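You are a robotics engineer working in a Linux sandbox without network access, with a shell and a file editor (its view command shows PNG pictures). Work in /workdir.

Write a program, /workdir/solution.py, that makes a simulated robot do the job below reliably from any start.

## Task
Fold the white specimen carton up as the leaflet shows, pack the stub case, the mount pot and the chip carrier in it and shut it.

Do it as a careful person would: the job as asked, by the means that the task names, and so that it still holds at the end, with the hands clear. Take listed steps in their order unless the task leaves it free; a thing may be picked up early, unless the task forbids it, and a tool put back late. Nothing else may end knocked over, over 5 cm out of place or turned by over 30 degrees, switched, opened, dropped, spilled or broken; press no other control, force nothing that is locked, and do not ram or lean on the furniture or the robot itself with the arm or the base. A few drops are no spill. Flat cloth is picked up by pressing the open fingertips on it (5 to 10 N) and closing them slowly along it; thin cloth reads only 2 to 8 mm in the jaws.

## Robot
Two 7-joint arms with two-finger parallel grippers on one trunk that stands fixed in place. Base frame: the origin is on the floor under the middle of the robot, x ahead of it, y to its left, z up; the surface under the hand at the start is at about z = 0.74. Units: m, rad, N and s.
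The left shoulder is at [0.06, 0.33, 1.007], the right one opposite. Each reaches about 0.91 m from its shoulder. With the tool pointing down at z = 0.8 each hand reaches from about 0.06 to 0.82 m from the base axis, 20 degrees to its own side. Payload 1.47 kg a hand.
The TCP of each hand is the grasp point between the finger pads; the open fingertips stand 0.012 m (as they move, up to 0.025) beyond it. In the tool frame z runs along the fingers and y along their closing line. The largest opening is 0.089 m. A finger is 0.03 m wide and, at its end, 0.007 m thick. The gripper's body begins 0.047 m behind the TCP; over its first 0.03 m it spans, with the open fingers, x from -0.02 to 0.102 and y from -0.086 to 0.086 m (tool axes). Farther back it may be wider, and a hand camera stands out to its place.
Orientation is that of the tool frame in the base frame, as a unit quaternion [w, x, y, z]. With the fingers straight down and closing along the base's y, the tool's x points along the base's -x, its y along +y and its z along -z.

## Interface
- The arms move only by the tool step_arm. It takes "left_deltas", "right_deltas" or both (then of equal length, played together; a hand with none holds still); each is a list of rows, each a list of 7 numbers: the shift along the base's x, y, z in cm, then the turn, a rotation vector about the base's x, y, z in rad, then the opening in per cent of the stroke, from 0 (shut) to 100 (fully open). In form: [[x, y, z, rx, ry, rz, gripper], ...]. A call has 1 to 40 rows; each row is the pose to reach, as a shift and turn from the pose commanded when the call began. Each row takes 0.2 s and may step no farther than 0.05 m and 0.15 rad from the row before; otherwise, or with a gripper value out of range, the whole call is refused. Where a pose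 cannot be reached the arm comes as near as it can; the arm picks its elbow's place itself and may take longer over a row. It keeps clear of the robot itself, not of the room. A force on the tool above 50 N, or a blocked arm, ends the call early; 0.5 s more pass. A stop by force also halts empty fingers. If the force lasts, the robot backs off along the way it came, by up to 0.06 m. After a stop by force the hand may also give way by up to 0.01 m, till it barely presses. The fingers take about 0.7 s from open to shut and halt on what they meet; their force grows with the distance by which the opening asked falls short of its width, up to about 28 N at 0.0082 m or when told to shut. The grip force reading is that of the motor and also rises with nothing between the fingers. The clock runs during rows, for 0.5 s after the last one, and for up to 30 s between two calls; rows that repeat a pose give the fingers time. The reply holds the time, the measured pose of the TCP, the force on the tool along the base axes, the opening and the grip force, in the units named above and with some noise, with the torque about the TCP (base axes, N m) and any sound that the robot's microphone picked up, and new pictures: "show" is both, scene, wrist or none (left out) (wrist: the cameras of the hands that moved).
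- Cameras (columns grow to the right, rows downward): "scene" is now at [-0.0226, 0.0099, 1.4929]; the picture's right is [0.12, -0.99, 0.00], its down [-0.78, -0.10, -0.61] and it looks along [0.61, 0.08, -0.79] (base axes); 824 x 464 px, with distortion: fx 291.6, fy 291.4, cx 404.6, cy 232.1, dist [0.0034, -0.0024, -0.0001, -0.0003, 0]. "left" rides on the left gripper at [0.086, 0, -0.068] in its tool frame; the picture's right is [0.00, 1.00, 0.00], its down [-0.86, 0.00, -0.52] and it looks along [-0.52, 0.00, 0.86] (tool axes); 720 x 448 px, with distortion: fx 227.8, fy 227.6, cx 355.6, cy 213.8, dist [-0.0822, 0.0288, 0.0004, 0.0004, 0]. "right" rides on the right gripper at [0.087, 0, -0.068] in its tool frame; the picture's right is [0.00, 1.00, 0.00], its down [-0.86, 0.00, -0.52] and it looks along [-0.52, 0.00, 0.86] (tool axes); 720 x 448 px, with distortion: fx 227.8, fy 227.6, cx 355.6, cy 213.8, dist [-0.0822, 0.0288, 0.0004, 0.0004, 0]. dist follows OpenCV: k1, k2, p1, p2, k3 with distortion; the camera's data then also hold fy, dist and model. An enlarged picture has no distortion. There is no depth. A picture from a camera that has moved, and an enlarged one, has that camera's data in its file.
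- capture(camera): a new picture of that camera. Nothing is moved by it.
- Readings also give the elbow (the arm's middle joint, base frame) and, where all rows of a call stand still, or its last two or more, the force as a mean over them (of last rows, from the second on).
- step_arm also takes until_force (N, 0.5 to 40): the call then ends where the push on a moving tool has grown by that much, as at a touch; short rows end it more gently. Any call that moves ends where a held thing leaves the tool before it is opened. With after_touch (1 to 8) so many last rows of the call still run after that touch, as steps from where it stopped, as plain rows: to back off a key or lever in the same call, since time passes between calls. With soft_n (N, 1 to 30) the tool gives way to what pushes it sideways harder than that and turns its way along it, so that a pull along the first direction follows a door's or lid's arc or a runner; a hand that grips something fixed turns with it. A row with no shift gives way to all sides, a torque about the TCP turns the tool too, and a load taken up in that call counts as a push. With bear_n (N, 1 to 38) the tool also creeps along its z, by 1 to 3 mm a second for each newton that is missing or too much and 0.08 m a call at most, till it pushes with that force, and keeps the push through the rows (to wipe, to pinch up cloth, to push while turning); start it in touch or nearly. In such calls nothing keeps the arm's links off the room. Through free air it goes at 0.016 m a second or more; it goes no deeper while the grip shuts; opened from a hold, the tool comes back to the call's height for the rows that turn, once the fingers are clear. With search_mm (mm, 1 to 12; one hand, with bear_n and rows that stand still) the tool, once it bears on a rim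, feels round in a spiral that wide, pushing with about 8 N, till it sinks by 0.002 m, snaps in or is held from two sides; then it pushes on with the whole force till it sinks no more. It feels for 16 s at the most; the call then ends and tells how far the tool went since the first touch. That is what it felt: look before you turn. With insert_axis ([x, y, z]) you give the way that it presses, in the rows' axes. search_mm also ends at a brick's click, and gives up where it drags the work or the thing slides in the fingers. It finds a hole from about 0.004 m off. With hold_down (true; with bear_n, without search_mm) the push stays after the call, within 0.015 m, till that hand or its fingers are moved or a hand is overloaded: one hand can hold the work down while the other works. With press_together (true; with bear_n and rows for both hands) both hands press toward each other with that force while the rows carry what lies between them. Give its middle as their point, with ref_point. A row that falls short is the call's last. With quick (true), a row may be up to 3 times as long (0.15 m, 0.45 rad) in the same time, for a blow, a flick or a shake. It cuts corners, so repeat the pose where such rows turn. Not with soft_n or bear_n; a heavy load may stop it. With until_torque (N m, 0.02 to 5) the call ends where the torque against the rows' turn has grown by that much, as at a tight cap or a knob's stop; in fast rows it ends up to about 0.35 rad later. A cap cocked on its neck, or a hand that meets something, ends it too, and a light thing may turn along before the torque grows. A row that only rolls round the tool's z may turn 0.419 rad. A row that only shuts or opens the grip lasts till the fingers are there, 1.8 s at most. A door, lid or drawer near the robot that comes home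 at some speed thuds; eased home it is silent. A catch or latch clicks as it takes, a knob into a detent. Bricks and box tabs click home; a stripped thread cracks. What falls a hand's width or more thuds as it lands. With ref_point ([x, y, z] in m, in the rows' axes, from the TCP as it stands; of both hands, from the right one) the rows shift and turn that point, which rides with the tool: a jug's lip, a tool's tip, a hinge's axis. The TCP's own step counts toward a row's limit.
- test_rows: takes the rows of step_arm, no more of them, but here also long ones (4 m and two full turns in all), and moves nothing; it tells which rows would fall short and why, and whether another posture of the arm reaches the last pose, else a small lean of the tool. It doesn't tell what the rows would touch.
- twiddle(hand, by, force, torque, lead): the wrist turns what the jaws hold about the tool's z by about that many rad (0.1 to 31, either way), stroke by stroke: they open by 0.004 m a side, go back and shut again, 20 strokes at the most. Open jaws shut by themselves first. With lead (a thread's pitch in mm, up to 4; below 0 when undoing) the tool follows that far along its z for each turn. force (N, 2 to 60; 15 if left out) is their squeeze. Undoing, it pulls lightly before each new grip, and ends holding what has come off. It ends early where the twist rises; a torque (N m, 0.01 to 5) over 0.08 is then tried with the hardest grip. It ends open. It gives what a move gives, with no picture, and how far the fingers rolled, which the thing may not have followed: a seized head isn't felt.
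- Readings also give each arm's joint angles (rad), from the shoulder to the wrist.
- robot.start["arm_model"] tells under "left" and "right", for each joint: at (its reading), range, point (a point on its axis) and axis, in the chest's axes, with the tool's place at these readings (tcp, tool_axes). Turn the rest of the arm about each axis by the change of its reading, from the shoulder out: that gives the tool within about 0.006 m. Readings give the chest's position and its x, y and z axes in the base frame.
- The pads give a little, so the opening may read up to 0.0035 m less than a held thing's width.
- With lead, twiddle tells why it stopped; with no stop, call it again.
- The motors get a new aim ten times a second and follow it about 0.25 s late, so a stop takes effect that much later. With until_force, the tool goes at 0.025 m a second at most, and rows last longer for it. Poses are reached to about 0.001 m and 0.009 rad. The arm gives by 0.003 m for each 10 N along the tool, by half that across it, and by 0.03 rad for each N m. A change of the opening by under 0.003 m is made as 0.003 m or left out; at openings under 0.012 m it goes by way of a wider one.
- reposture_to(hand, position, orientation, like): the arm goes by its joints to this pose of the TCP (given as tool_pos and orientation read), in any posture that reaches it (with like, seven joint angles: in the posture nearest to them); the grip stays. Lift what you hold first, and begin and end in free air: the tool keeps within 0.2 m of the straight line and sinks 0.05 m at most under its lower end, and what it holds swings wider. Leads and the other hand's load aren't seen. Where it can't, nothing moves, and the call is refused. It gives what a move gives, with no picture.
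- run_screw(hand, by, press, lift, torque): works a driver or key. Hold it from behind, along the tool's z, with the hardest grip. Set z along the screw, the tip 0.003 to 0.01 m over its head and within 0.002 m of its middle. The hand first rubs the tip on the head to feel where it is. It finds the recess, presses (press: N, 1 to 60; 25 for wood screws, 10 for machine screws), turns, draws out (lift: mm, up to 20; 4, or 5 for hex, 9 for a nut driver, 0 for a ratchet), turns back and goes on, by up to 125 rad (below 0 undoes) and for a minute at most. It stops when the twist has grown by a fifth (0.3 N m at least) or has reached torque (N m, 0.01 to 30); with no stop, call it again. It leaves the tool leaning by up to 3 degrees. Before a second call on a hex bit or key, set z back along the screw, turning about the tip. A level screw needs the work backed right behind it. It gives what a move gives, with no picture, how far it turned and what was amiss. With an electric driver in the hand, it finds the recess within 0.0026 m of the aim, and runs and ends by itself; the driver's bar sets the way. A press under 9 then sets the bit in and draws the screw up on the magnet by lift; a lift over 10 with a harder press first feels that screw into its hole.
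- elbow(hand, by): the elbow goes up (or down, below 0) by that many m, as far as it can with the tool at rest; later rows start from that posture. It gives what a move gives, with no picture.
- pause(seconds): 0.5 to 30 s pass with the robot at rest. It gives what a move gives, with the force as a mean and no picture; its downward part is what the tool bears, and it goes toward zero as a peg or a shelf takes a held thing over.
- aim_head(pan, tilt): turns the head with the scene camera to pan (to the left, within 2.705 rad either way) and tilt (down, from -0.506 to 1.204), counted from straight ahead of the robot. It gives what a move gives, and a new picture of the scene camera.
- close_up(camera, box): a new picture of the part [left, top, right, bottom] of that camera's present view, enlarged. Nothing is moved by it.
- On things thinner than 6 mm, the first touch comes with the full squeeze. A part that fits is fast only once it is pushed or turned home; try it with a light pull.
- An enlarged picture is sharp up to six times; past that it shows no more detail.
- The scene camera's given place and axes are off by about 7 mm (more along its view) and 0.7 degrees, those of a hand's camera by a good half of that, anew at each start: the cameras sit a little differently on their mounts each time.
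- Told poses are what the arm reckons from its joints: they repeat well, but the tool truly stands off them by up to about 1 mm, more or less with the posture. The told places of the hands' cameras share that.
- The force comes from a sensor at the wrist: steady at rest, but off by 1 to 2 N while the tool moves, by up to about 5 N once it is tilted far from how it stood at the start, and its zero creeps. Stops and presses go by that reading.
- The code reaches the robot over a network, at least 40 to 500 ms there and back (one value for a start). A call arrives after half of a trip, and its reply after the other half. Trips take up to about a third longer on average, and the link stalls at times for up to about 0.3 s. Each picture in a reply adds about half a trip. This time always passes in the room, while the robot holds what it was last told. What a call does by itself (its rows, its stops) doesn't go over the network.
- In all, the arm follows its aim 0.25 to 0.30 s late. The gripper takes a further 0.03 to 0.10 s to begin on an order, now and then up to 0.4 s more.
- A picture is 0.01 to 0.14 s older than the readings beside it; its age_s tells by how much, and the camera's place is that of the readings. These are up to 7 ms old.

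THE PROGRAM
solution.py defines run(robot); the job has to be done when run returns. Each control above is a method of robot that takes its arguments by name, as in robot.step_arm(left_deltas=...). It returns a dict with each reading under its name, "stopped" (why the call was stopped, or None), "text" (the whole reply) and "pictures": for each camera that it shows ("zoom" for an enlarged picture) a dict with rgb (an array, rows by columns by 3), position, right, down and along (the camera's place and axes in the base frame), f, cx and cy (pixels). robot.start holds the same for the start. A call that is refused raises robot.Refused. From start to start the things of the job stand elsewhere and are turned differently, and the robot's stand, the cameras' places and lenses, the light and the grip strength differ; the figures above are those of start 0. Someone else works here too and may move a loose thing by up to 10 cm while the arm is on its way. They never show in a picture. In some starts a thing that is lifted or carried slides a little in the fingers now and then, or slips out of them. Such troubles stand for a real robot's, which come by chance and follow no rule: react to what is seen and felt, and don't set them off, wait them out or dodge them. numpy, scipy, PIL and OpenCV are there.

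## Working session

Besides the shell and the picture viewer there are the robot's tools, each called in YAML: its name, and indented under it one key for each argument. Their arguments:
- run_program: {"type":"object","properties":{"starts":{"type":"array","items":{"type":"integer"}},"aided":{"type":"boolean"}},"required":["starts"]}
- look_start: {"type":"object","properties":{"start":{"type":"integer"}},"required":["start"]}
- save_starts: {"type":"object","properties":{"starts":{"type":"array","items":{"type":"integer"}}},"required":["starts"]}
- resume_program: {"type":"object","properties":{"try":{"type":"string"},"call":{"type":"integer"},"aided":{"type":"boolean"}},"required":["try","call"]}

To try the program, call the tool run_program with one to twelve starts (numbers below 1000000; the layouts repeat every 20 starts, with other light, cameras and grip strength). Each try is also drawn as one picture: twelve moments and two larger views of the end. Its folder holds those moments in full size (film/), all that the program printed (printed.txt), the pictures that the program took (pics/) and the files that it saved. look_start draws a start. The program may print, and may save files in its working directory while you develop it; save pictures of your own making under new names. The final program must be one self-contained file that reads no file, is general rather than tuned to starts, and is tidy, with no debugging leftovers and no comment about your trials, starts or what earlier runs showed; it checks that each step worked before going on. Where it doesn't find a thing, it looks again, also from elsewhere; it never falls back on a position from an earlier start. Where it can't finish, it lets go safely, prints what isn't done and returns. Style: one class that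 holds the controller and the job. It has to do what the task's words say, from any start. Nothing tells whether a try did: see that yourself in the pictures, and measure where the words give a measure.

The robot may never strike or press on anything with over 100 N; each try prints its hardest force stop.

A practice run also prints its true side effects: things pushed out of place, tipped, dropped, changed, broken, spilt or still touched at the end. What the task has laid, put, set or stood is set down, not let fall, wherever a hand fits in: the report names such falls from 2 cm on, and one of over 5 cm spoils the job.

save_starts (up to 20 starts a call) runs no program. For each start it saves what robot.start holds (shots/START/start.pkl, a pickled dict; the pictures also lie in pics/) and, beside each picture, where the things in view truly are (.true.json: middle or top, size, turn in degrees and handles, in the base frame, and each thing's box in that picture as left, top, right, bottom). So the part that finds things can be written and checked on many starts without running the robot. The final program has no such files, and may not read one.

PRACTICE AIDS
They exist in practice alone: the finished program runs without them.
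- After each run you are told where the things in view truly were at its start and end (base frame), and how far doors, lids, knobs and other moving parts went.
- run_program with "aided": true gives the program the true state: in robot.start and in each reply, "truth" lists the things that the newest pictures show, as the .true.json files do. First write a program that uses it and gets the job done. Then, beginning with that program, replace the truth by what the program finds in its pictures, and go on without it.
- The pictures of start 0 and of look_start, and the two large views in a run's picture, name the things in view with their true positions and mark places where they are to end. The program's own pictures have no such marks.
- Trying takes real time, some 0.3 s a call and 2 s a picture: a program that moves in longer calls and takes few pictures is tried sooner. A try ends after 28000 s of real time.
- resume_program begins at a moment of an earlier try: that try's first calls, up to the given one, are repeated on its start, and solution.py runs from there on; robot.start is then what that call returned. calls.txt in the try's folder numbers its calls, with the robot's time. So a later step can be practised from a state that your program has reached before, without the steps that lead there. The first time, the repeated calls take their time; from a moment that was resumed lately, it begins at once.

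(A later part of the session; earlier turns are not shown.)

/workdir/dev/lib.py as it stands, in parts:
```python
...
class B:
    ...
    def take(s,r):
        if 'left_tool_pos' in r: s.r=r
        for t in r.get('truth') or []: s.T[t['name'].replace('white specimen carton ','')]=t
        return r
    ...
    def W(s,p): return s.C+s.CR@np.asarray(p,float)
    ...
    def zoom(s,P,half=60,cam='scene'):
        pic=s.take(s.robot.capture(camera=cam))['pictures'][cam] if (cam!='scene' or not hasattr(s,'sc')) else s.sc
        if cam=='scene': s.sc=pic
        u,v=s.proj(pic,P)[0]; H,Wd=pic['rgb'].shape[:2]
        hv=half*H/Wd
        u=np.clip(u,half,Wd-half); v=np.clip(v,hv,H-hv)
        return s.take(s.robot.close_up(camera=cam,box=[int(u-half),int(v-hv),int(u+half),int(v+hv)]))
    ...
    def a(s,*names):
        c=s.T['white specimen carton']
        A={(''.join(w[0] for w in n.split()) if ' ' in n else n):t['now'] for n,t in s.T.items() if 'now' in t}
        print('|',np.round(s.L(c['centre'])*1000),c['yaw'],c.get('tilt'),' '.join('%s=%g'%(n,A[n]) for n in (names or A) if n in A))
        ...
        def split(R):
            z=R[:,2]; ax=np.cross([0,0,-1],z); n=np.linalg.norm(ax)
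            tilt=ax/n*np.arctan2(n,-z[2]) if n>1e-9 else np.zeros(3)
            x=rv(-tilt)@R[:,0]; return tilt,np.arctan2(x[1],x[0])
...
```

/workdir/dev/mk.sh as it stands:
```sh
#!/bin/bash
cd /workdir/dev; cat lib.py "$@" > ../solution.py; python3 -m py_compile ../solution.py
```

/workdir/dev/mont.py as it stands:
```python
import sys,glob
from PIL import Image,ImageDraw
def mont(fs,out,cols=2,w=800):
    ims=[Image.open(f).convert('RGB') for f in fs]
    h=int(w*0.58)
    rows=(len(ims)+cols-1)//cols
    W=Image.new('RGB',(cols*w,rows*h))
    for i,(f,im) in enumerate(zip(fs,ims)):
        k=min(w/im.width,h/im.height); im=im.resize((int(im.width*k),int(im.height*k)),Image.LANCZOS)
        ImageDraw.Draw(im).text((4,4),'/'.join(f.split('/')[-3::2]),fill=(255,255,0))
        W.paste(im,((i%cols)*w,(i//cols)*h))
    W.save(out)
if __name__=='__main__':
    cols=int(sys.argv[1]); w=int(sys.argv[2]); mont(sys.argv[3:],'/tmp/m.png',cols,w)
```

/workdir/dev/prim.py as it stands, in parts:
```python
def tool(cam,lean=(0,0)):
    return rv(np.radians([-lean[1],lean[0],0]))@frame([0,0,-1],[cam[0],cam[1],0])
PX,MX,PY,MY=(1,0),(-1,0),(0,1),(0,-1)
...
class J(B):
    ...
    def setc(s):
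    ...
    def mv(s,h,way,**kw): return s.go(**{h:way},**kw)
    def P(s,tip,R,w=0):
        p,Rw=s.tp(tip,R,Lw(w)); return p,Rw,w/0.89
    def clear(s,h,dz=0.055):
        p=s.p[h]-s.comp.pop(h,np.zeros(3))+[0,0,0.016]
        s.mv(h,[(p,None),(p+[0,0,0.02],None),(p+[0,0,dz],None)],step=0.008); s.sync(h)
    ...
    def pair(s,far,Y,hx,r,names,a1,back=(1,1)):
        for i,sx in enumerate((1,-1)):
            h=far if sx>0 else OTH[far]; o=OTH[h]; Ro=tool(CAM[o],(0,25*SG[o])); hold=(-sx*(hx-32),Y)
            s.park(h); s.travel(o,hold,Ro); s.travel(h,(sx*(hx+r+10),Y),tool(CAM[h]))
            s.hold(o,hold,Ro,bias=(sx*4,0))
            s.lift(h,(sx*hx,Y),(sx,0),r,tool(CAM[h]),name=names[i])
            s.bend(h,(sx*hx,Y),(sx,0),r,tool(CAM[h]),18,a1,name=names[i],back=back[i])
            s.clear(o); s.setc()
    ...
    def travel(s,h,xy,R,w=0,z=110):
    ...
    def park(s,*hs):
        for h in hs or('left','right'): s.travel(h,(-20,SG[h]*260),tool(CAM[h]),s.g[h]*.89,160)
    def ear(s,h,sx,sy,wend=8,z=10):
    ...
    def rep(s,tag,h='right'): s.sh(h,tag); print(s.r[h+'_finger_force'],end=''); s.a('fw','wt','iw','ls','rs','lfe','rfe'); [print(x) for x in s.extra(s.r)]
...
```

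View /workdir/runs/026_start0/film.png

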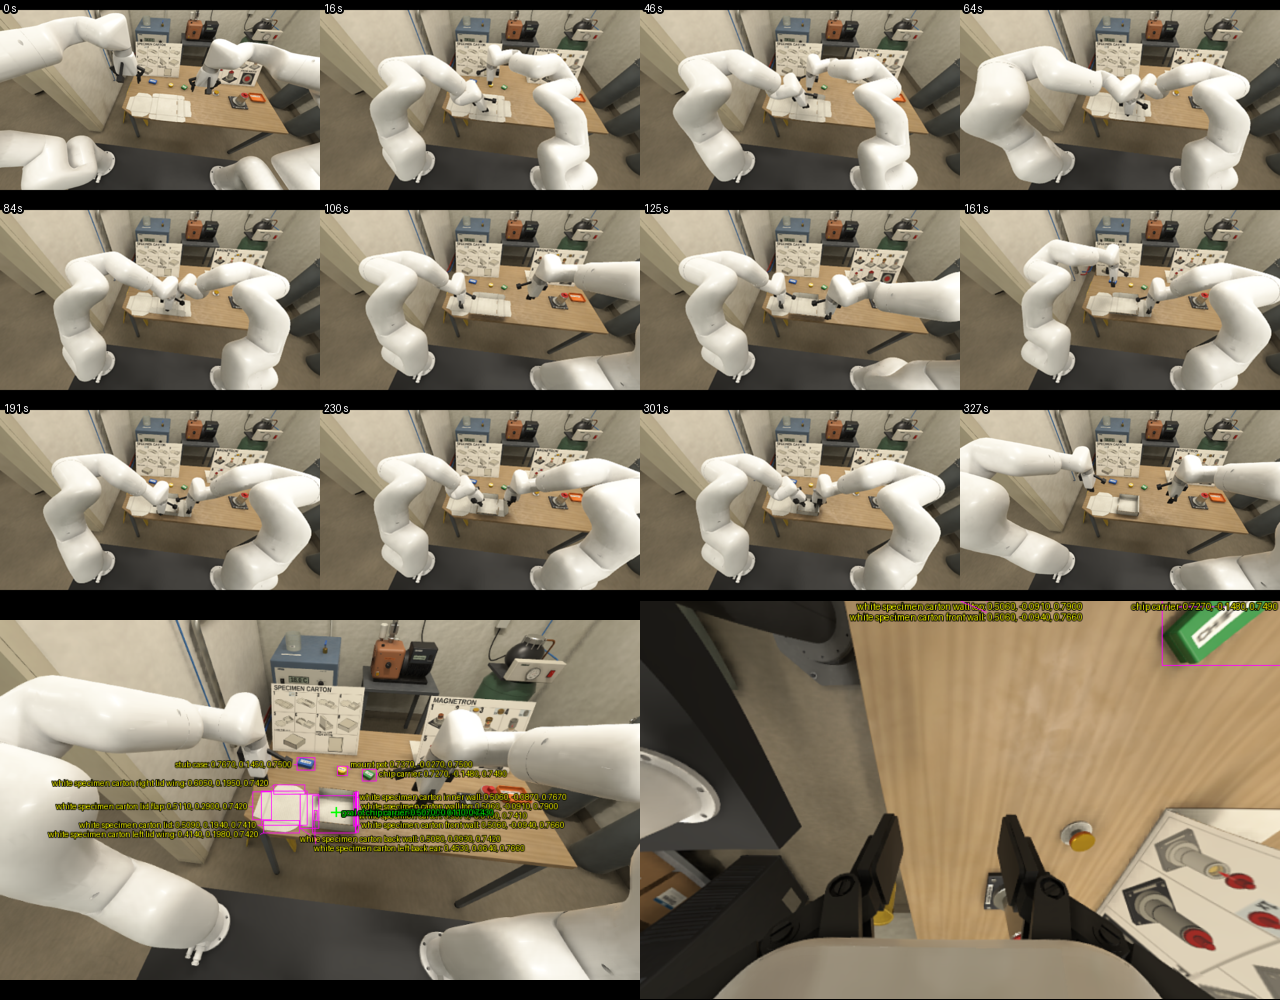

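View /workdir/runs/026_start0/pics/170_zoom.png

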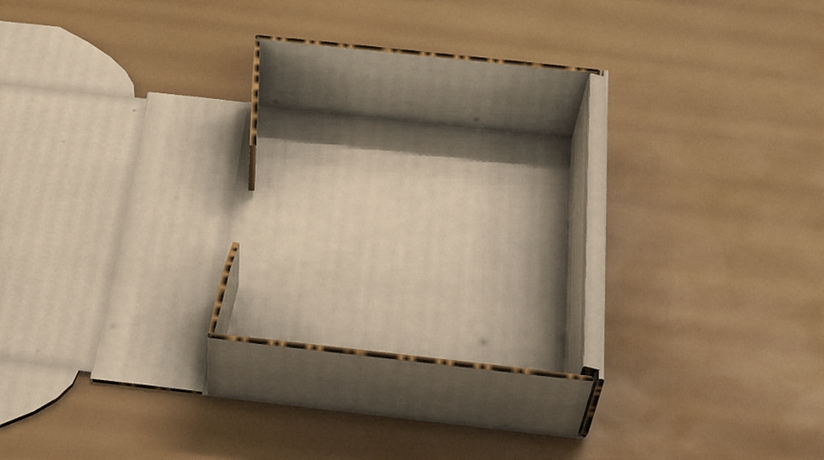

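```bash
cd /workdir; cat runs/026_start0/printed.txt | head -20; python3 - <<'E'
import json
d=json.load(open('shots/0/pics/000_scene.true.json'))
print(type(d), list(d)[:5] if isinstance(d,dict) else '')
L=d if isinstance(d,list) else d.get('things',d)
for t in L: print(json.dumps(t)[:420])
E
```

```text
  hold [-14.    8.   34.5] [ 0.6 -1.8 35.3] | [ 0. -2.  1.] -1.0 0 
held r t296.8 tip [  1.2 -67.9  15.2] F [ 2.7 -1.7 -0.3] w 0.0293 2.8| [-0. -0.  1.] -1.0 0 fw=87.7 wt=83 iw=66.3 ls=88.9 rs=88.9 lfe=89.4 rfe=89.4
low r t299.2 tip [ -0.7 -70.9   6.4] F [0.2 2.5 2.5] w 0.023 0.9| [-0. -0.  1.] -1.0 0 fw=88.7 wt=88.2 iw=74.5 ls=89 rs=89 lfe=89.6 rfe=89.6
-64 r t300.6 tip [ -0.7 -71.3   6.6] F [2.4 5.9 0. ] w 0.0226 5.5| [-0. -0.  1.] -1.0 0 fw=88.6 wt=86.5 iw=77 ls=88.9 rs=88.9 lfe=89.5 rfe=89.5
-67 r t301.9 tip [ -0.9 -73.    7.1] F [ 3.1  5.  -2.2] w 0.0187 7.3| [-0. -0.  1.] -1.0 0 fw=88.7 wt=78.6 iw=89.2 ls=88.4 rs=88.4 lfe=89.5 rfe=89.5
-70 r t303.2 tip [ -0.9 -74.5   7.4] F [ 4.   5.5 -5. ] w 0.016 6.1| [-0. -0.  1.] -1.0 0 fw=89.1 wt=73.6 iw=97.8 ls=88.3 rs=88.3 lfe=89.5 rfe=89.5
-73 r t304.5 tip [ -1.8 -76.2   9.5] F [ 2.   5.  -5.2] w 0.0125 4.3| [-0. -0.  1.] -1.0 0 fw=89.6 wt=69.9 iw=106.1 ls=88.2 rs=88.2 lfe=89.8 rfe=89.8
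(cont)-74 r t307.7 tip [ -2.1 -78.1  12.3] F [-1.1  2.8 -1.7] w 0.0101 1.9| [-0. -0.  1.] -1.0 0 fw=89.8 wt=72.7 iw=107.5 ls=88.4 rs=88.4 lfe=89.6 rfe=89.6
down r t309.4 tip [ -0.3 -78.1   9. ] F [-0.8  2.9  2.1] w 0.0101 1.2| [-0. -0.  1.] -1.0 0 fw=89.8 wt=75.4 iw=104.9 ls=88.6 rs=88.6 lfe=89.6 rfe=89.6
loose r t311.5 tip [  0.1 -79.1   7.5] F [ 0.  -0.2  0.1] w 0.0218 0.1| [-0. -0.  1.] -1.0 0 fw=89.6 wt=76.5 iw=102.4 ls=88.6 rs=88.6 lfe=89.6 rfe=89.6
open r t314.3 tip [ -0.1 -70.4  84.6] F [-0.2 -0.2 -0.1] w 0.0597 0.0| [-0. -0.  1.] -1.0 0 fw=89.6 wt=76.5 iw=102.4 ls=88.6 rs=88.6 lfe=89.6 rfe=89.6
  posture right [ 0.15 -0.08 -0.02  2.27 -0.    0.95 -1.43] [ 0.28 -0.08 -0.15  2.27 -0.01  0.94 -1.42] None
| [-0. -0.  1.] -1.0 0 wt=76.5 iw=102.4 fw=89.6 rfe=89.6 lfe=89.6 rbe=95 lbe=94.2 bw=0 rs=88.6 ls=88.6 lid=-0 lf=0 llw=0 rlw=0
<class 'dict'> ['time_s', 'things']
{"name": "white specimen carton", "centre": [0.503, -0.01, 0.741], "size": [0.163, 0.163, 0.003], "yaw": 0.0, "tilt": 0, "foot_top_z": [0.74, 0.743], "box": [401, 226, 457, 275]}
{"name": "stub case", "centre": [0.767, 0.145, 0.75], "size": [0.072, 0.044, 0.02], "yaw": -102.0, "tilt": 0, "foot_top_z": [0.74, 0.76], "box": [382, 177, 405, 193]}
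{"name": "white specimen carton inside", "top": [0.503, -0.008, 0.743], "size": [0.136, 0.126], "yaw": 0.0}
{"name": "mount pot", "centre": [0.737, -0.027, 0.75], "size": [0.042, 0.042, 0.021], "yaw": -111.0, "tilt": 0, "foot_top_z": [0.74, 0.761], "box": [434, 188, 446, 200]}
{"name": "chip carrier", "centre": [0.727, -0.148, 0.749], "size": [0.044, 0.044, 0.018], "yaw": 54.0, "tilt": 0, "foot_top_z": [0.74, 0.758], "box": [466, 192, 484, 207]}
{"name": "white specimen carton inner wall", "centre": [0.503, -0.17, 0.741], "handles": [[0.503, -0.186, 0.741]], "moves": "turns", "axis": [-1.0, 0.0, 0.0], "pivot": [0.503, -0.146, 0.741], "now": 0.0, "shut_open": [90.0, 0.0], "box": [475, 233, 493, 277]}
{"name": "white specimen carton wall top", "centre": [0.503, -0.143, 0.741], "moves": "turns", "axis": [-1.0, 0.0, 0.0], "pivot": [0.503, -0.14, 0.741], "now": 0.0, "shut_open": [90.0, 0.0], "box": [473, 233, 476, 276]}
{"name": "white specimen carton front wall", "centre": [0.503, -0.116, 0.741], "moves": "turns", "axis": [-1.0, 0.0, 0.0], "pivot": [0.503, -0.092, 0.741], "now": -0.0, "shut_open": [90.0, 0.0], "box": [457, 230, 475, 277]}
{"name": "white specimen carton left front ear", "centre": [0.398, -0.117, 0.741], "handles": [[0.407, -0.14, 0.741]], "moves": "turns", "axis": [-1.0, 0.0, 0.0], "pivot": [0.397, -0.088, 0.741], "now": -0.0, "shut_open": [90.0, 0.0], "box": [457, 275, 477, 291]}
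{"name": "white specimen carton right front ear", "centre": [0.609, -0.117, 0.741], "handles": [[0.604, -0.14, 0.741]], "moves": "turns", "axis": [-1.0, 0.0, 0.0], "pivot": [0.609, -0.088, 0.741], "now": -0.0, "shut_open": [90.0, 0.0], "box": [457, 220, 475, 232]}
{"name": "white specimen carton left side", "centre": [0.397, -0.01, 0.741], "moves": "turns", "axis": [0.0, 1.0, 0.0], "pivot": [0.422, -0.01, 0.741], "now": -0.0, "shut_open": [90.0, 0.0], "box": [400, 268, 457, 289]}
{"name": "white specimen carton right side", "centre": [0.609, -0.01, 0.741], "moves": "turns", "axis": [0.0, -1.0, 0.0], "pivot": [0.585, -0.01, 0.741], "now": -0.0, "shut_open": [90.0, 0.0], "box": [409, 216, 457, 230]}
{"name": "white specimen carton left lid wing", "centre": [0.407, 0.199, 0.741], "handles": [[0.394, 0.21, 0.741]], "moves": "turns", "axis": [0.0, 1.0, 0.0], "pivot": [0.426, 0.196, 0.741], "now": 0.0, "shut_open": [90.0, 0.0], "box": [338, 261, 384, 276]}
{"name": "white specimen carton lid", "centre": [0.503, 0.196, 0.741], "moves": "turns", "axis": [1.0, 0.0, 0.0], "pivot": [0.503, 0.12, 0.741], "now": 0.0, "shut_open": [90.0, 0.0], "box": [335, 221, 393, 266]}
{"name": "white specimen carton left back ear", "centre": [0.398, 0.095, 0.741], "handles": [[0.407, 0.116, 0.741]], "moves": "turns", "axis": [1.0, 0.0, 0.0], "pivot": [0.397, 0.068, 0.741], "now": 0.0, "shut_open": [90.0, 0.0], "box": [382, 268, 403, 282]}
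{"name": "white specimen carton lid flap", "centre": [0.503, 0.292, 0.741], "handles": [[0.503, 0.305, 0.741]], "moves": "turns", "axis": [1.0, 0.0, 0.0], "pivot": [0.503, 0.273, 0.741], "now": -0.0, "shut_open": [90.0, 0.0], "box": [325, 222, 347, 259]}
```

```bash
cd /workdir/dev; cat > e16.py <<'E'
def run(robot):
    b=J(robot); b.take(robot.capture(camera='scene')); b.setc(); h='right'
    print([k for k in b.r])
    R=tool(PX)
    b.travel(h,(0,-73),R)
    b.mv(h,[b.P([0,-73,60],R)])
    b.mv(h,[b.P([0,-73,44],R)],until_force=3); b.rep('touch')
    for n in (8,16,28):
        r=b.mv(h,[(None,None)]*6,bear_n=n,hold_down=True); b.rep('%d'%n)
        print([l[:80] for l in r['text'].split('\n') if not l.startswith(('left','right','chest'))], r.get('sound'),r.get('sounds'))
    b.clear(h); b.rep('up')
    b.park(h); b.a()
E
./mk.sh prim.py e16.py
```

```text
(no output)
```

resume_program:
  try: "026_start0"
  call: 133
  aided: true

```text
start 0: the program ran to its end; ended at 348 s after 11 calls; force stops 0; side effects: none; picture: runs/027_start0/film.png
truly, at the start (base frame, m): white specimen carton middle [0.503, -0.01, 0.741], turned 0.0 degrees; stub case middle [0.767, 0.145, 0.75], turned -102.0 degrees; white specimen carton inside top [0.503, -0.008, 0.743], turned 0.0 degrees; mount pot middle [0.737, -0.027, 0.75], turned -111.0 degrees; chip carrier middle [0.727, -0.148, 0.749], turned 54.0 degrees; white specimen carton inner wall middle [0.503, -0.17, 0.741], turned to 0.0 degrees (shut 90.0, open 0.0); white specimen carton wall top middle [0.503, -0.143, 0.741], turned to 0.0 degrees (shut 90.0, open 0.0); white specimen carton front wall middle [0.503, -0.116, 0.741], turned to -0.0 degrees (shut 90.0, open 0.0);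 white specimen carton left front ear middle [0.398, -0.117, 0.741], turned to -0.0 degrees (shut 90.0, open 0.0); white specimen carton right front ear middle [0.609, -0.117, 0.741], turned to -0.0 degrees (shut 90.0, open 0.0); white specimen carton left side middle [0.397, -0.01, 0.741], turned to -0.0 degrees (shut 90.0, open 0.0); white specimen carton right side middle [0.609, -0.01, 0.741], turned to -0.0 degrees (shut 90.0, open 0.0); white specimen carton left lid wing middle [0.407, 0.199, 0.741], turned to 0.0 degrees (shut 90.0, open 0.0); white specimen carton lid middle [0.503, 0.196, 0.741], turned to 0.0 degrees (shut 90.0, open 0.0); white specimen carton left back ear middle [0.398, 0.095, 0.741], turned to 0.0 degrees (shut 90.0, open 0.0); white specimen carton lid flap middle [0.503, 0.292, 0.741], turned to -0.0 degrees (shut 90.0, open 0.0)
truly, at the end (base frame, m): white specimen carton middle [0.508, -0.013, 0.742], turned -1.0 degrees; stub case middle [0.767, 0.145, 0.75], turned -102.0 degrees; white specimen carton inside top [0.508, -0.011, 0.743], turned -1.0 degrees; mount pot middle [0.737, -0.027, 0.75], turned -111.0 degrees; chip carrier middle [0.727, -0.148, 0.749], turned 54.0 degrees; white specimen carton lid flap middle [0.511, 0.29, 0.742], turned to 0.0 degrees (shut 90.0, open 0.0); white specimen carton lid middle [0.51, 0.194, 0.741], turned to 0.1 degrees (shut 90.0, open 0.0); white specimen carton left lid wing middle [0.415, 0.198, 0.742], turned to 0.0 degrees (shut 90.0, open 0.0); white specimen carton right lid wing middle [0.606, 0.196, 0.742], turned to 0.0 degrees (shut 90.0, open 0.0); white specimen carton wall top middle [0.507, -0.091, 0.79], turned to 89.9 degrees (shut 90.0, open 0.0); white specimen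 carton front wall middle [0.507, -0.094, 0.766], turned to 89.4 degrees (shut 90.0, open 0.0); white specimen carton back wall middle [0.509, 0.093, 0.742], turned to -0.1 degrees (shut 90.0, open 0.0); white specimen carton left front ear middle [0.454, -0.09, 0.766], turned to 89.6 degrees (shut 90.0, open 0.0); white specimen carton inner wall middle [0.507, -0.087, 0.766], turned to 89.3 degrees (shut 90.0, open 0.0); white specimen carton left back ear middle [0.454, 0.064, 0.766], turned to 94.2 degrees (shut 90.0, open 0.0); white specimen carton right front ear middle [0.559, -0.092, 0.766], turned to 89.6 degrees (shut 90.0, open 0.0)
truly, parts that move: white specimen carton inner wall turns from 90 (shut) to 0 (open) degrees: 0 at the start, 0 to 107.7 on the way, 89.3 at the end; white specimen carton wall top turns from 90 (shut) to 0 (open) degrees: 0 at the start, 0 to 89.9 on the way, 89.9 at the end; white specimen carton front wall turns from 90 (shut) to 0 (open) degrees: -0 at the start, -0 to 90.6 on the way, 89.4 at the end; white specimen carton left front ear turns from 90 (shut) to 0 (open) degrees: -0 at the start, -0 to 90.8 on the way, 89.6 at the end; white specimen carton right front ear turns from 90 (shut) to 0 (open) degrees: -0 at the start, -0 to 90.8 on the way, 89.6 at the end; white specimen carton left side turns from 90 (shut) to 0 (open) degrees: -0 at the start, -0 to 89.7 on the way, 89.3 at the end; white specimen carton right side turns from 90 (shut) to 0 (open) degrees: -0 at the start, -0 to 89.7 on the way, 89.3 at the end; white specimen carton left lid wing turns from 90 (shut) to 0 (open) degrees: 0 at the start, 0 to 0 on the way, 0 at the end
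['stopped', 'text', 'time', 'left_tool_pos', 'left_orientation', 'left_ft_force', 'left_ft_torque', 'left_grip_width', 'left_finger_force', 'left_joint angles', 'left_elbow', 'right_tool_pos', 'right_orientation', 'right_ft_force', 'right_ft_torque', 'right_grip_width', 'right_finger_force', 'right_joint angles', 'right_elbow', 'chest position', 'chest axes', 'head pan, tilt', 'taken', 'truth', 'pictures', 'arm_model']
  SOUND heard: click, click
touch r t334.4 tip [  0.9 -72.6  51.6] F [ 0.1 -0.2  0.4] w 0.0 22.3| [-0.  1.  1.] -1.0 0 fw=89.5 wt=81.1 iw=97.9 ls=88.8 rs=88.8 lfe=89.6 rfe=89.6
heard: click, click
stopped in row 1 (right hand): the force on the tool changed by as much as was asked; the commanded pose now lies on the row's line, as far along as the tool got
8 r t336.5 tip [  1.1 -72.3  50.9] F [-2.1 -0.9  8.3] w 0.0 22.5| [-0.  1.  1.] -1.0 0 fw=89.5 wt=81.1 iw=97.9 ls=88.8 rs=88.8 lfe=89.6 rfe=89.6
['time: 336.5', 'head pan, tilt: [0.124, 0.909]'] None None
16 r t338.6 tip [  1.3 -71.3  50.4] F [-5.7 -1.6 16. ] w 0.0 23.1| [-0.  1.  1.] -1.0 0 fw=90.5 wt=81.2 iw=97.9 ls=88.8 rs=88.8 lfe=90.8 rfe=90.8
['time: 338.6', 'head pan, tilt: [0.124, 0.909]'] None None
28 r t340.7 tip [  2.9 -70.3  49. ] F [-7.9 -2.8 26.9] w 0.0 23.0| [2. 1. 1.] -1.0 0 fw=90.6 wt=89.6 iw=89.5 ls=89.2 rs=89.2 lfe=90.6 rfe=90.6
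['time: 340.7', 'head pan, tilt: [0.124, 0.909]'] None None
up r t343.6 tip [  0.1 -73.4 103.8] F [-0.1 -0.2  0. ] w 0.0 23.0| [ 1. -0.  2.] -1.0 0 fw=89.4 wt=89.9 iw=89.3 ls=89.3 rs=89.3 lfe=89.6 rfe=89.6
| [ 1. -0.  2.] -1.0 0 lf=0 lid=0.1 llw=0 rlw=0 wt=89.9 fw=89.4 bw=-0.1 lfe=89.6 iw=89.3 lbe=94.2 rfe=89.6 rs=89.3 ls=89.3 rbe=95
```

```bash
cd /workdir/dev
tail -3 ../runs/027_start0/calls.txt
cat > e17.py <<'E'
def run(robot):
    b=J(robot); b.take(robot.capture(camera='scene')); b.setc()
    b.pair('right',220,77,40,('rlw','llw'),160)
    b.park(); b.a(); b.zoom(b.W([0,0.15,0.02]),80)
E
./mk.sh prim.py e17.py
```

```text
142 343.6 s step_arm
143 344.8 s step_arm
144 348.2 s reposture_to
```

resume_program:
  try: "027_start0"
  call: 144
  aided: true

```text
start 0: the program crashed; ended at 352 s after 4 calls; force stops 0; side effects: none; picture: runs/028_start0/film.png
truly, at the start (base frame, m): white specimen carton middle [0.503, -0.01, 0.741], turned 0.0 degrees; stub case middle [0.767, 0.145, 0.75], turned -102.0 degrees; white specimen carton inside top [0.503, -0.008, 0.743], turned 0.0 degrees; mount pot middle [0.737, -0.027, 0.75], turned -111.0 degrees; chip carrier middle [0.727, -0.148, 0.749], turned 54.0 degrees; white specimen carton inner wall middle [0.503, -0.17, 0.741], turned to 0.0 degrees (shut 90.0, open 0.0); white specimen carton wall top middle [0.503, -0.143, 0.741], turned to 0.0 degrees (shut 90.0, open 0.0); white specimen carton front wall middle [0.503, -0.116, 0.741], turned to -0.0 degrees (shut 90.0, open 0.0); white specimen carton left front ear middle [0.398, -0.117, 0.741], turned to -0.0 degrees (shut 90.0, open 0.0); white specimen carton right front ear middle [0.609, -0.117, 0.741], turned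 to -0.0 degrees (shut 90.0, open 0.0); white specimen carton left side middle [0.397, -0.01, 0.741], turned to -0.0 degrees (shut 90.0, open 0.0); white specimen carton right side middle [0.609, -0.01, 0.741], turned to -0.0 degrees (shut 90.0, open 0.0); white specimen carton left lid wing middle [0.407, 0.199, 0.741], turned to 0.0 degrees (shut 90.0, open 0.0); white specimen carton lid middle [0.503, 0.196, 0.741], turned to 0.0 degrees (shut 90.0, open 0.0); white specimen carton left back ear middle [0.398, 0.095, 0.741], turned to 0.0 degrees (shut 90.0, open 0.0); white specimen carton lid flap middle [0.503, 0.292, 0.741], turned to -0.0 degrees (shut 90.0, open 0.0)
truly, at the end (base frame, m): white specimen carton middle [0.508, -0.013, 0.742], turned -1.0 degrees; stub case middle [0.767, 0.145, 0.75], turned -102.0 degrees; white specimen carton inside top [0.508, -0.011, 0.743], turned -1.0 degrees; mount pot middle [0.737, -0.027, 0.75], turned -111.0 degrees; chip carrier middle [0.727, -0.148, 0.749], turned 54.0 degrees; white specimen carton lid middle [0.51, 0.194, 0.741], turned to 0.1 degrees (shut 90.0, open 0.0); white specimen carton left lid wing middle [0.415, 0.198, 0.742], turned to 0.0 degrees (shut 90.0, open 0.0); white specimen carton lid flap middle [0.511, 0.29, 0.742], turned to 0.0 degrees (shut 90.0, open 0.0); white specimen carton back wall middle [0.509, 0.093, 0.742], turned to -0.1 degrees (shut 90.0, open 0.0); white specimen carton left back ear middle [0.454, 0.064, 0.766], turned to 94.2 degrees (shut 90.0, open 0.0); white specimen carton right lid wing middle [0.606, 0.196, 0.742], turned to 0.0 degrees (shut 90.0, open 0.0); white specimen carton right back ear middle [0.563, 0.063, 0.766], turned to 95.0 degrees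 (shut 90.0, open 0.0); white specimen carton wall top middle [0.507, -0.091, 0.79], turned to 89.9 degrees (shut 90.0, open 0.0); white specimen carton front wall middle [0.507, -0.094, 0.766], turned to 89.4 degrees (shut 90.0, open 0.0); white specimen carton inner wall middle [0.507, -0.087, 0.766], turned to 89.3 degrees (shut 90.0, open 0.0); white specimen carton left side middle [0.426, -0.012, 0.766], turned to 89.3 degrees (shut 90.0, open 0.0)
truly, parts that move: white specimen carton inner wall turns from 90 (shut) to 0 (open) degrees: 0 at the start, 0 to 102.4 on the way, 89.3 at the end; white specimen carton wall top turns from 90 (shut) to 0 (open) degrees: 0 at the start, 0 to 89.9 on the way, 89.9 at the end; white specimen carton front wall turns from 90 (shut) to 0 (open) degrees: -0 at the start, -0 to 90.6 on the way, 89.4 at the end; white specimen carton left front ear turns from 90 (shut) to 0 (open) degrees: -0 at the start, -0 to -0 on the way, -0 at the end; white specimen carton right front ear turns from 90 (shut) to 0 (open) degrees: -0 at the start, -0 to -0 on the way, -0 at the end; white specimen carton left side turns from 90 (shut) to 0 (open) degrees: -0 at the start, -0 to 89.3 on the way, 89.3 at the end; white specimen carton right side turns from 90 (shut) to 0 (open) degrees: -0 at the start, -0 to 89.3 on the way, 89.3 at the end; white specimen carton left lid wing turns from 90 (shut) to 0 (open) degrees: 0 at the start, 0 to 0 on the way, 0 at the end
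  posture left [ 0.09 -0.03  0.    2.41  0.61  0.83 -1.93] [ 0.21 -0.03 -0.12  2.4   0.6   0.83 -1.92] None
  ik right 0.061701837893383134 [ 0.75  1.37  0.    0.15 -0.    1.56 -0.81]
Traceback (most recent call last):
  File "solution.py", line 287, in run
    b.pair('right',220,77,40,('rlw','llw'),160)
    ~~~~~~^^^^^^^^^^^^^^^^^^^^^^^^^^^^^^^^^^^^^
  File "solution.py", line 209, in pair
    s.park(h); s.travel(o,hold,Ro); s.travel(h,(sx*(hx+r+10),Y),tool(CAM[h]))
                                    ~~~~~~~~^^^^^^^^^^^^^^^^^^^^^^^^^^^^^^^^^
  File "solution.py", line 231, in travel
    r=s.take(s.robot.reposture_to(hand=h,position=fl(p),orientation=fl(Q[[3,0,1,2]]),like=fl(q))); s.sync(h)
             ~~~~~~~~~~~~~~~~~~~~^^^^^^^^^^^^^^^^^^^^^^^^^^^^^^^^^^^^^^^^^^^^^^^^^^^^^^^^^^^^^^^
Refused: it found no way there; nothing moved
```

```bash
cd /workdir/dev; sed -i "s/b.pair('right',220/b.pair('left',220/" e17.py; ./mk.sh prim.py e17.py
```

```text
(no output)
```

resume_program:
  try: "027_start0"
  call: 144
  aided: true

```text
start 0: the program crashed; ended at 351 s after 3 calls; force stops 0; side effects: none; picture: runs/029_start0/film.png
truly, at the start (base frame, m): white specimen carton middle [0.503, -0.01, 0.741], turned 0.0 degrees; stub case middle [0.767, 0.145, 0.75], turned -102.0 degrees; white specimen carton inside top [0.503, -0.008, 0.743], turned 0.0 degrees; mount pot middle [0.737, -0.027, 0.75], turned -111.0 degrees; chip carrier middle [0.727, -0.148, 0.749], turned 54.0 degrees; white specimen carton inner wall middle [0.503, -0.17, 0.741], turned to 0.0 degrees (shut 90.0, open 0.0); white specimen carton wall top middle [0.503, -0.143, 0.741], turned to 0.0 degrees (shut 90.0, open 0.0); white specimen carton front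 wall middle [0.503, -0.116, 0.741], turned to -0.0 degrees (shut 90.0, open 0.0); white specimen carton left front ear middle [0.398, -0.117, 0.741], turned to -0.0 degrees (shut 90.0, open 0.0); white specimen carton right front ear middle [0.609, -0.117, 0.741], turned to -0.0 degrees (shut 90.0, open 0.0); white specimen carton left side middle [0.397, -0.01, 0.741], turned to -0.0 degrees (shut 90.0, open 0.0); white specimen carton right side middle [0.609, -0.01, 0.741], turned to -0.0 degrees (shut 90.0, open 0.0); white specimen carton left lid wing middle [0.407, 0.199, 0.741], turned to 0.0 degrees (shut 90.0, open 0.0); white specimen carton lid middle [0.503, 0.196, 0.741], turned to 0.0 degrees (shut 90.0, open 0.0); white specimen carton left back ear middle [0.398, 0.095, 0.741], turned to 0.0 degrees (shut 90.0, open 0.0); white specimen carton lid flap middle [0.503, 0.292, 0.741], turned to -0.0 degrees (shut 90.0, open 0.0)
truly, at the end (base frame, m): white specimen carton middle [0.508, -0.013, 0.742], turned -1.0 degrees; stub case middle [0.767, 0.145, 0.75], turned -102.0 degrees; white specimen carton inside top [0.508, -0.011, 0.743], turned -1.0 degrees; mount pot middle [0.737, -0.027, 0.75], turned -111.0 degrees; chip carrier middle [0.727, -0.148, 0.749], turned 54.0 degrees; white specimen carton lid flap middle [0.511, 0.29, 0.742], turned to 0.0 degrees (shut 90.0, open 0.0); white specimen carton lid middle [0.51, 0.194, 0.741], turned to 0.1 degrees (shut 90.0, open 0.0); white specimen carton left lid wing middle [0.415, 0.198, 0.742], turned to 0.0 degrees (shut 90.0, open 0.0); white specimen carton right lid wing middle [0.606, 0.196, 0.742], turned to 0.0 degrees (shut 90.0, open 0.0); white specimen carton wall top middle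 [0.507, -0.091, 0.79], turned to 89.9 degrees (shut 90.0, open 0.0); white specimen carton front wall middle [0.507, -0.094, 0.766], turned to 89.4 degrees (shut 90.0, open 0.0); white specimen carton back wall middle [0.509, 0.093, 0.742], turned to -0.1 degrees (shut 90.0, open 0.0); white specimen carton inner wall middle [0.507, -0.087, 0.766], turned to 89.3 degrees (shut 90.0, open 0.0); white specimen carton left back ear middle [0.454, 0.064, 0.766], turned to 94.2 degrees (shut 90.0, open 0.0); white specimen carton right back ear middle [0.563, 0.063, 0.766], turned to 95.0 degrees (shut 90.0, open 0.0); new target middle [0.69, -0.42, 0.759], turned -90.0 degrees
truly, parts that move: white specimen carton inner wall turns from 90 (shut) to 0 (open) degrees: 0 at the start, 0 to 89.3 on the way, 89.3 at the end; white specimen carton wall top turns from 90 (shut) to 0 (open) degrees: 0 at the start, 0 to 89.9 on the way, 89.9 at the end; white specimen carton front wall turns from 90 (shut) to 0 (open) degrees: -0 at the start, -0 to 89.4 on the way, 89.4 at the end; white specimen carton left front ear turns from 90 (shut) to 0 (open) degrees: -0 at the start, -0 to -0 on the way, -0 at the end; white specimen carton right front ear turns from 90 (shut) to 0 (open) degrees: -0 at the start, -0 to -0 on the way, -0 at the end; white specimen carton left side turns from 90 (shut) to 0 (open) degrees: -0 at the start, -0 to 89.3 on the way, 89.3 at the end; white specimen carton right side turns from 90 (shut) to 0 (open) degrees: -0 at the start, -0 to -0 on the way, -0 at the end; white specimen carton left lid wing turns from 90 (shut) to 0 (open) degrees: 0 at the start, 0 to 0 on the way, 0 at the end
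Traceback (most recent call last):
  File "solution.py", line 287, in run
    b.pair('left',220,77,40,('rlw','llw'),160)
    ~~~~~~^^^^^^^^^^^^^^^^^^^^^^^^^^^^^^^^^^^^
  File "solution.py", line 209, in pair
    s.park(h); s.travel(o,hold,Ro); s.travel(h,(sx*(hx+r+10),Y),tool(CAM[h]))
               ~~~~~~~~^^^^^^^^^^^
  File "solution.py", line 231, in travel
    r=s.take(s.robot.reposture_to(hand=h,position=fl(p),orientation=fl(Q[[3,0,1,2]]),like=fl(q))); s.sync(h)
             ~~~~~~~~~~~~~~~~~~~~^^^^^^^^^^^^^^^^^^^^^^^^^^^^^^^^^^^^^^^^^^^^^^^^^^^^^^^^^^^^^^^
Refused: it found no way there; nothing moved
```

```bash
cd /workdir; python3 dev/mont.py 3 620 shots/{1,3,7,8,11,13,14,15,18}/pics/000_scene.png
```

```text
(no output)
```

View /tmp/m.png

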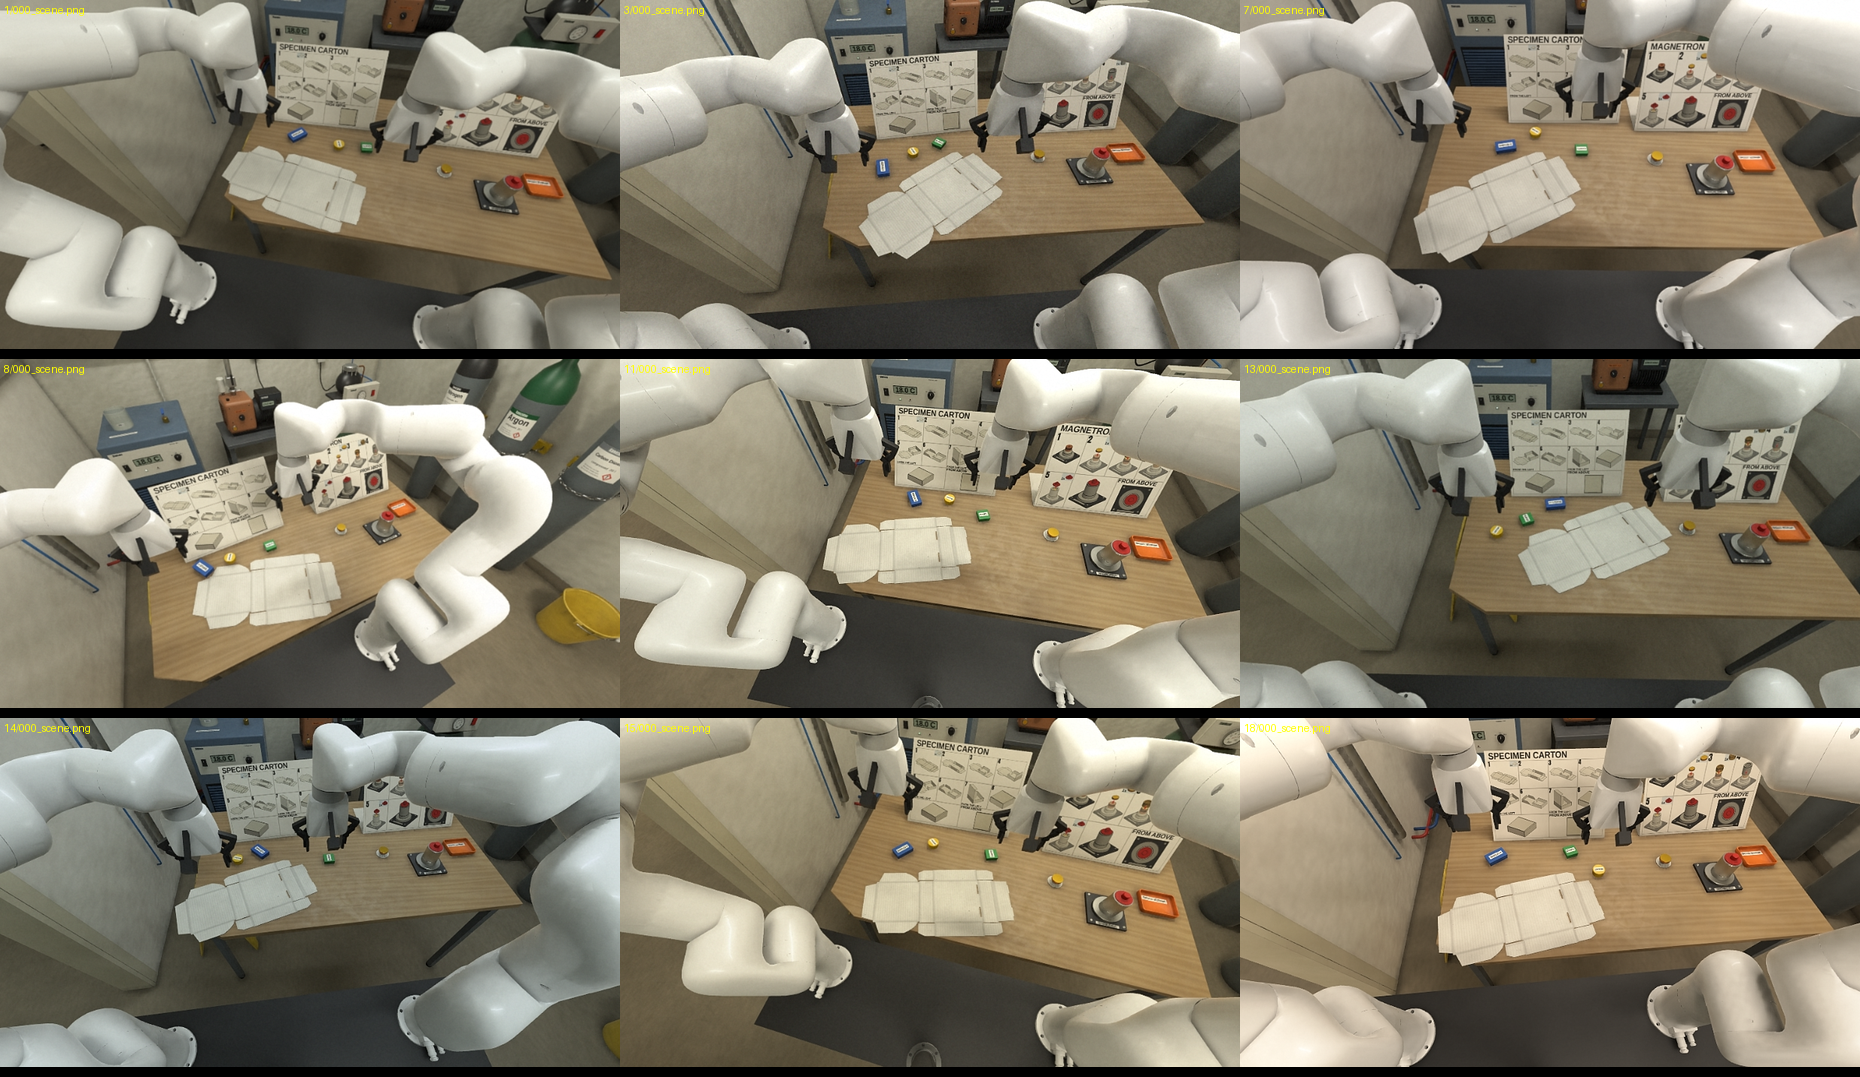

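```bash
cd /workdir/dev
python3 - <<'E'
s=open('prim.py').read()
s=s.replace("""        for h in hs or('left','right'): s.travel(h,(-20,SG[h]*260),tool(CAM[h]),s.g[h]*.89,160)""",
"""        for h in hs or('left','right'): s.travel(h,s.L([0.33,SG[h]*0.37,0])[:2]*1000,s.CR.T@tool(CAM[h]),s.g[h]*.89,180)""")
open('prim.py','w').write(s)
E
sed -i "s/; b.setc()$/; b.setc()/" e17.py; ./mk.sh prim.py e17.py; cat e17.py
```

```text
def run(robot):
    b=J(robot); b.take(robot.capture(camera='scene')); b.setc()
    b.pair('left',220,77,40,('rlw','llw'),160)
    b.park(); b.a(); b.zoom(b.W([0,0.15,0.02]),80)
```

resume_program:
  try: "027_start0"
  call: 144
  aided: true

```text
start 0: the program crashed; ended at 430 s after 33 calls; force stops 0; side effects: post box lid is still touched; post box left dust is still touched; picture: runs/030_start0/film.png
truly, at the start (base frame, m): white specimen carton middle [0.503, -0.01, 0.741], turned 0.0 degrees; stub case middle [0.767, 0.145, 0.75], turned -102.0 degrees; white specimen carton inside top [0.503, -0.008, 0.743], turned 0.0 degrees; mount pot middle [0.737, -0.027, 0.75], turned -111.0 degrees; chip carrier middle [0.727, -0.148, 0.749], turned 54.0 degrees; white specimen carton inner wall middle [0.503, -0.17, 0.741], turned to 0.0 degrees (shut 90.0, open 0.0); white specimen carton wall top middle [0.503, -0.143, 0.741], turned to 0.0 degrees (shut 90.0, open 0.0); white specimen carton front wall middle [0.503, -0.116, 0.741], turned to -0.0 degrees (shut 90.0, open 0.0); white specimen carton left front ear middle [0.398, -0.117, 0.741], turned to -0.0 degrees (shut 90.0, open 0.0); white specimen carton right front ear middle [0.609, -0.117, 0.741], turned to -0.0 degrees (shut 90.0, open 0.0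); white specimen carton left side middle [0.397, -0.01, 0.741], turned to -0.0 degrees (shut 90.0, open 0.0); white specimen carton right side middle [0.609, -0.01, 0.741], turned to -0.0 degrees (shut 90.0, open 0.0); white specimen carton left lid wing middle [0.407, 0.199, 0.741], turned to 0.0 degrees (shut 90.0, open 0.0); white specimen carton lid middle [0.503, 0.196, 0.741], turned to 0.0 degrees (shut 90.0, open 0.0); white specimen carton left back ear middle [0.398, 0.095, 0.741], turned to 0.0 degrees (shut 90.0, open 0.0); white specimen carton lid flap middle [0.503, 0.292, 0.741], turned to -0.0 degrees (shut 90.0, open 0.0)
truly, at the end (base frame, m): white specimen carton middle [0.512, -0.011, 0.742], turned -1.0 degrees; stub case middle [0.767, 0.145, 0.75], turned -102.0 degrees; white specimen carton inside top [0.512, -0.009, 0.743], turned -1.0 degrees; mount pot middle [0.737, -0.027, 0.75], turned -111.0 degrees; white specimen carton left lid wing middle [0.446, 0.199, 0.758], turned to 117.4 degrees (shut 90.0, open 0.0); white specimen carton right lid wing middle [0.6, 0.197, 0.758], turned to 62.3 degrees (shut 90.0, open 0.0); white specimen carton lid middle [0.514, 0.195, 0.741], turned to 0.0 degrees (shut 90.0, open 0.0); white specimen carton lid flap middle [0.516, 0.291, 0.741], turned to 0.1 degrees (shut 90.0, open 0.0); white specimen carton back wall middle [0.513, 0.095, 0.742], turned to -0.0 degrees (shut 90.0, open 0.0); white specimen carton left back ear middle [0.458, 0.066, 0.766], turned to 94.2 degrees (shut 90.0, open 0.0); white specimen carton right back ear middle [0.568, 0.064, 0.766], turned to 95.0 degrees (shut 90.0, open 0.0); white specimen carton left side middle [0.43, -0.01, 0.766], turned to 89.2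 degrees (shut 90.0, open 0.0); white specimen carton right side middle [0.594, -0.012, 0.766], turned to 89.2 degrees (shut 90.0, open 0.0); white specimen carton inner wall middle [0.511, -0.086, 0.766], turned to 89.3 degrees (shut 90.0, open 0.0); white specimen carton wall top middle [0.511, -0.09, 0.79], turned to 89.8 degrees (shut 90.0, open 0.0); carton leaflet middle [0.95, 0.117, 0.873], turned -88.0 degrees
truly, parts that move: white specimen carton inner wall turns from 90 (shut) to 0 (open) degrees: 0 at the start, 0 to 89.3 on the way, 89.3 at the end; white specimen carton wall top turns from 90 (shut) to 0 (open) degrees: 0 at the start, 0 to 89.9 on the way, 89.8 at the end; white specimen carton front wall turns from 90 (shut) to 0 (open) degrees: -0 at the start, -0 to 89.4 on the way, 89.4 at the end; white specimen carton left front ear turns from 90 (shut) to 0 (open) degrees: -0 at the start, -0 to -0 on the way, -0 at the end; white specimen carton right front ear turns from 90 (shut) to 0 (open) degrees: -0 at the start, -0 to -0 on the way, -0 at the end; white specimen carton left side turns from 90 (shut) to 0 (open) degrees: -0 at the start, -0 to 89.3 on the way, 89.2 at the end; white specimen carton right side turns from 90 (shut) to 0 (open) degrees: -0 at the start, -0 to 89.3 on the way, 89.2 at the end; white specimen carton left lid wing turns from 90 (shut) to 0 (open) degrees: 0 at the start, 0 to 117.4 on the way, 117.4 at the end
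  hold [-7.  -8.9 26.5] [-2.5 -0.3 28.9] | [2. 4. 2.] -1.0 0 
  lift rlw z0 -1.0 [39.6  0.2] [12.8 -0.5] [20.1 33.3] [8.7 5.6] | [-0. -0.  2.] -1.0 0 rlw=59.3
  bend l t384.2 tip [ 56.2 220.7  16.2] F [0.8 1.7 4.2] w 0.0 | [-0. -0.  2.] -1.0 0 rlw=151
   rest| [-0. -0.  2.] -1.0 0 rlw=62.3
  hold [-11.9   0.7  31. ] [ 3.8 -1.6 29.7] | [ 3. -0.  2.] -1.0 0 
  lift llw z0 -0.2 [39.9 -0.5] [12.4  8.2] [26.7 28.6] [12.   5.7] | [ 0. -0.  2.] -1.0 0 llw=47.4
Traceback (most recent call last):
  File "solution.py", line 287, in run
    b.pair('left',220,77,40,('rlw','llw'),160)
    ~~~~~~^^^^^^^^^^^^^^^^^^^^^^^^^^^^^^^^^^^^
  File "solution.py", line 212, in pair
    s.bend(h,(sx*hx,Y),(sx,0),r,tool(CAM[h]),18,a1,name=names[i],back=back[i])
    ~~~~~~^^^^^^^^^^^^^^^^^^^^^^^^^^^^^^^^^^^^^^^^^^^^^^^^^^^^^^^^^^^^^^^^^^^^
  File "solution.py", line 201, in bend
    s.mv(h,[P(r+17,25),P(r+17,2.5)]+[P(*at(t)) for t in np.r_[np.arange(a0,a1,6),a1,a1]],step=0.01)
    ~~~~^^^^^^^^^^^^^^^^^^^^^^^^^^^^^^^^^^^^^^^^^^^^^^^^^^^^^^^^^^^^^^^^^^^^^^^^^^^^^^^^^^^^^^^^^^^
  File "solution.py", line 160, in mv
    def mv(s,h,way,**kw): return s.go(**{h:way},**kw)
                                 ~~~~^^^^^^^^^^^^^^^^
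  File "solution.py", line 88, in go
    elif 'out of reach' in r['text']: raise RuntimeError('reach '+str(s.extra(r)))
                                      ^^^^^^^^^^^^^^^^^^^^^^^^^^^^^^^^^^^^^^^^^^^^
RuntimeError: reach ['right hand out of reach, approached as far as the arm can: row 23 (row 23: the arm would meet the other arm; short by 0.005 m and 0.0 rad)']
```

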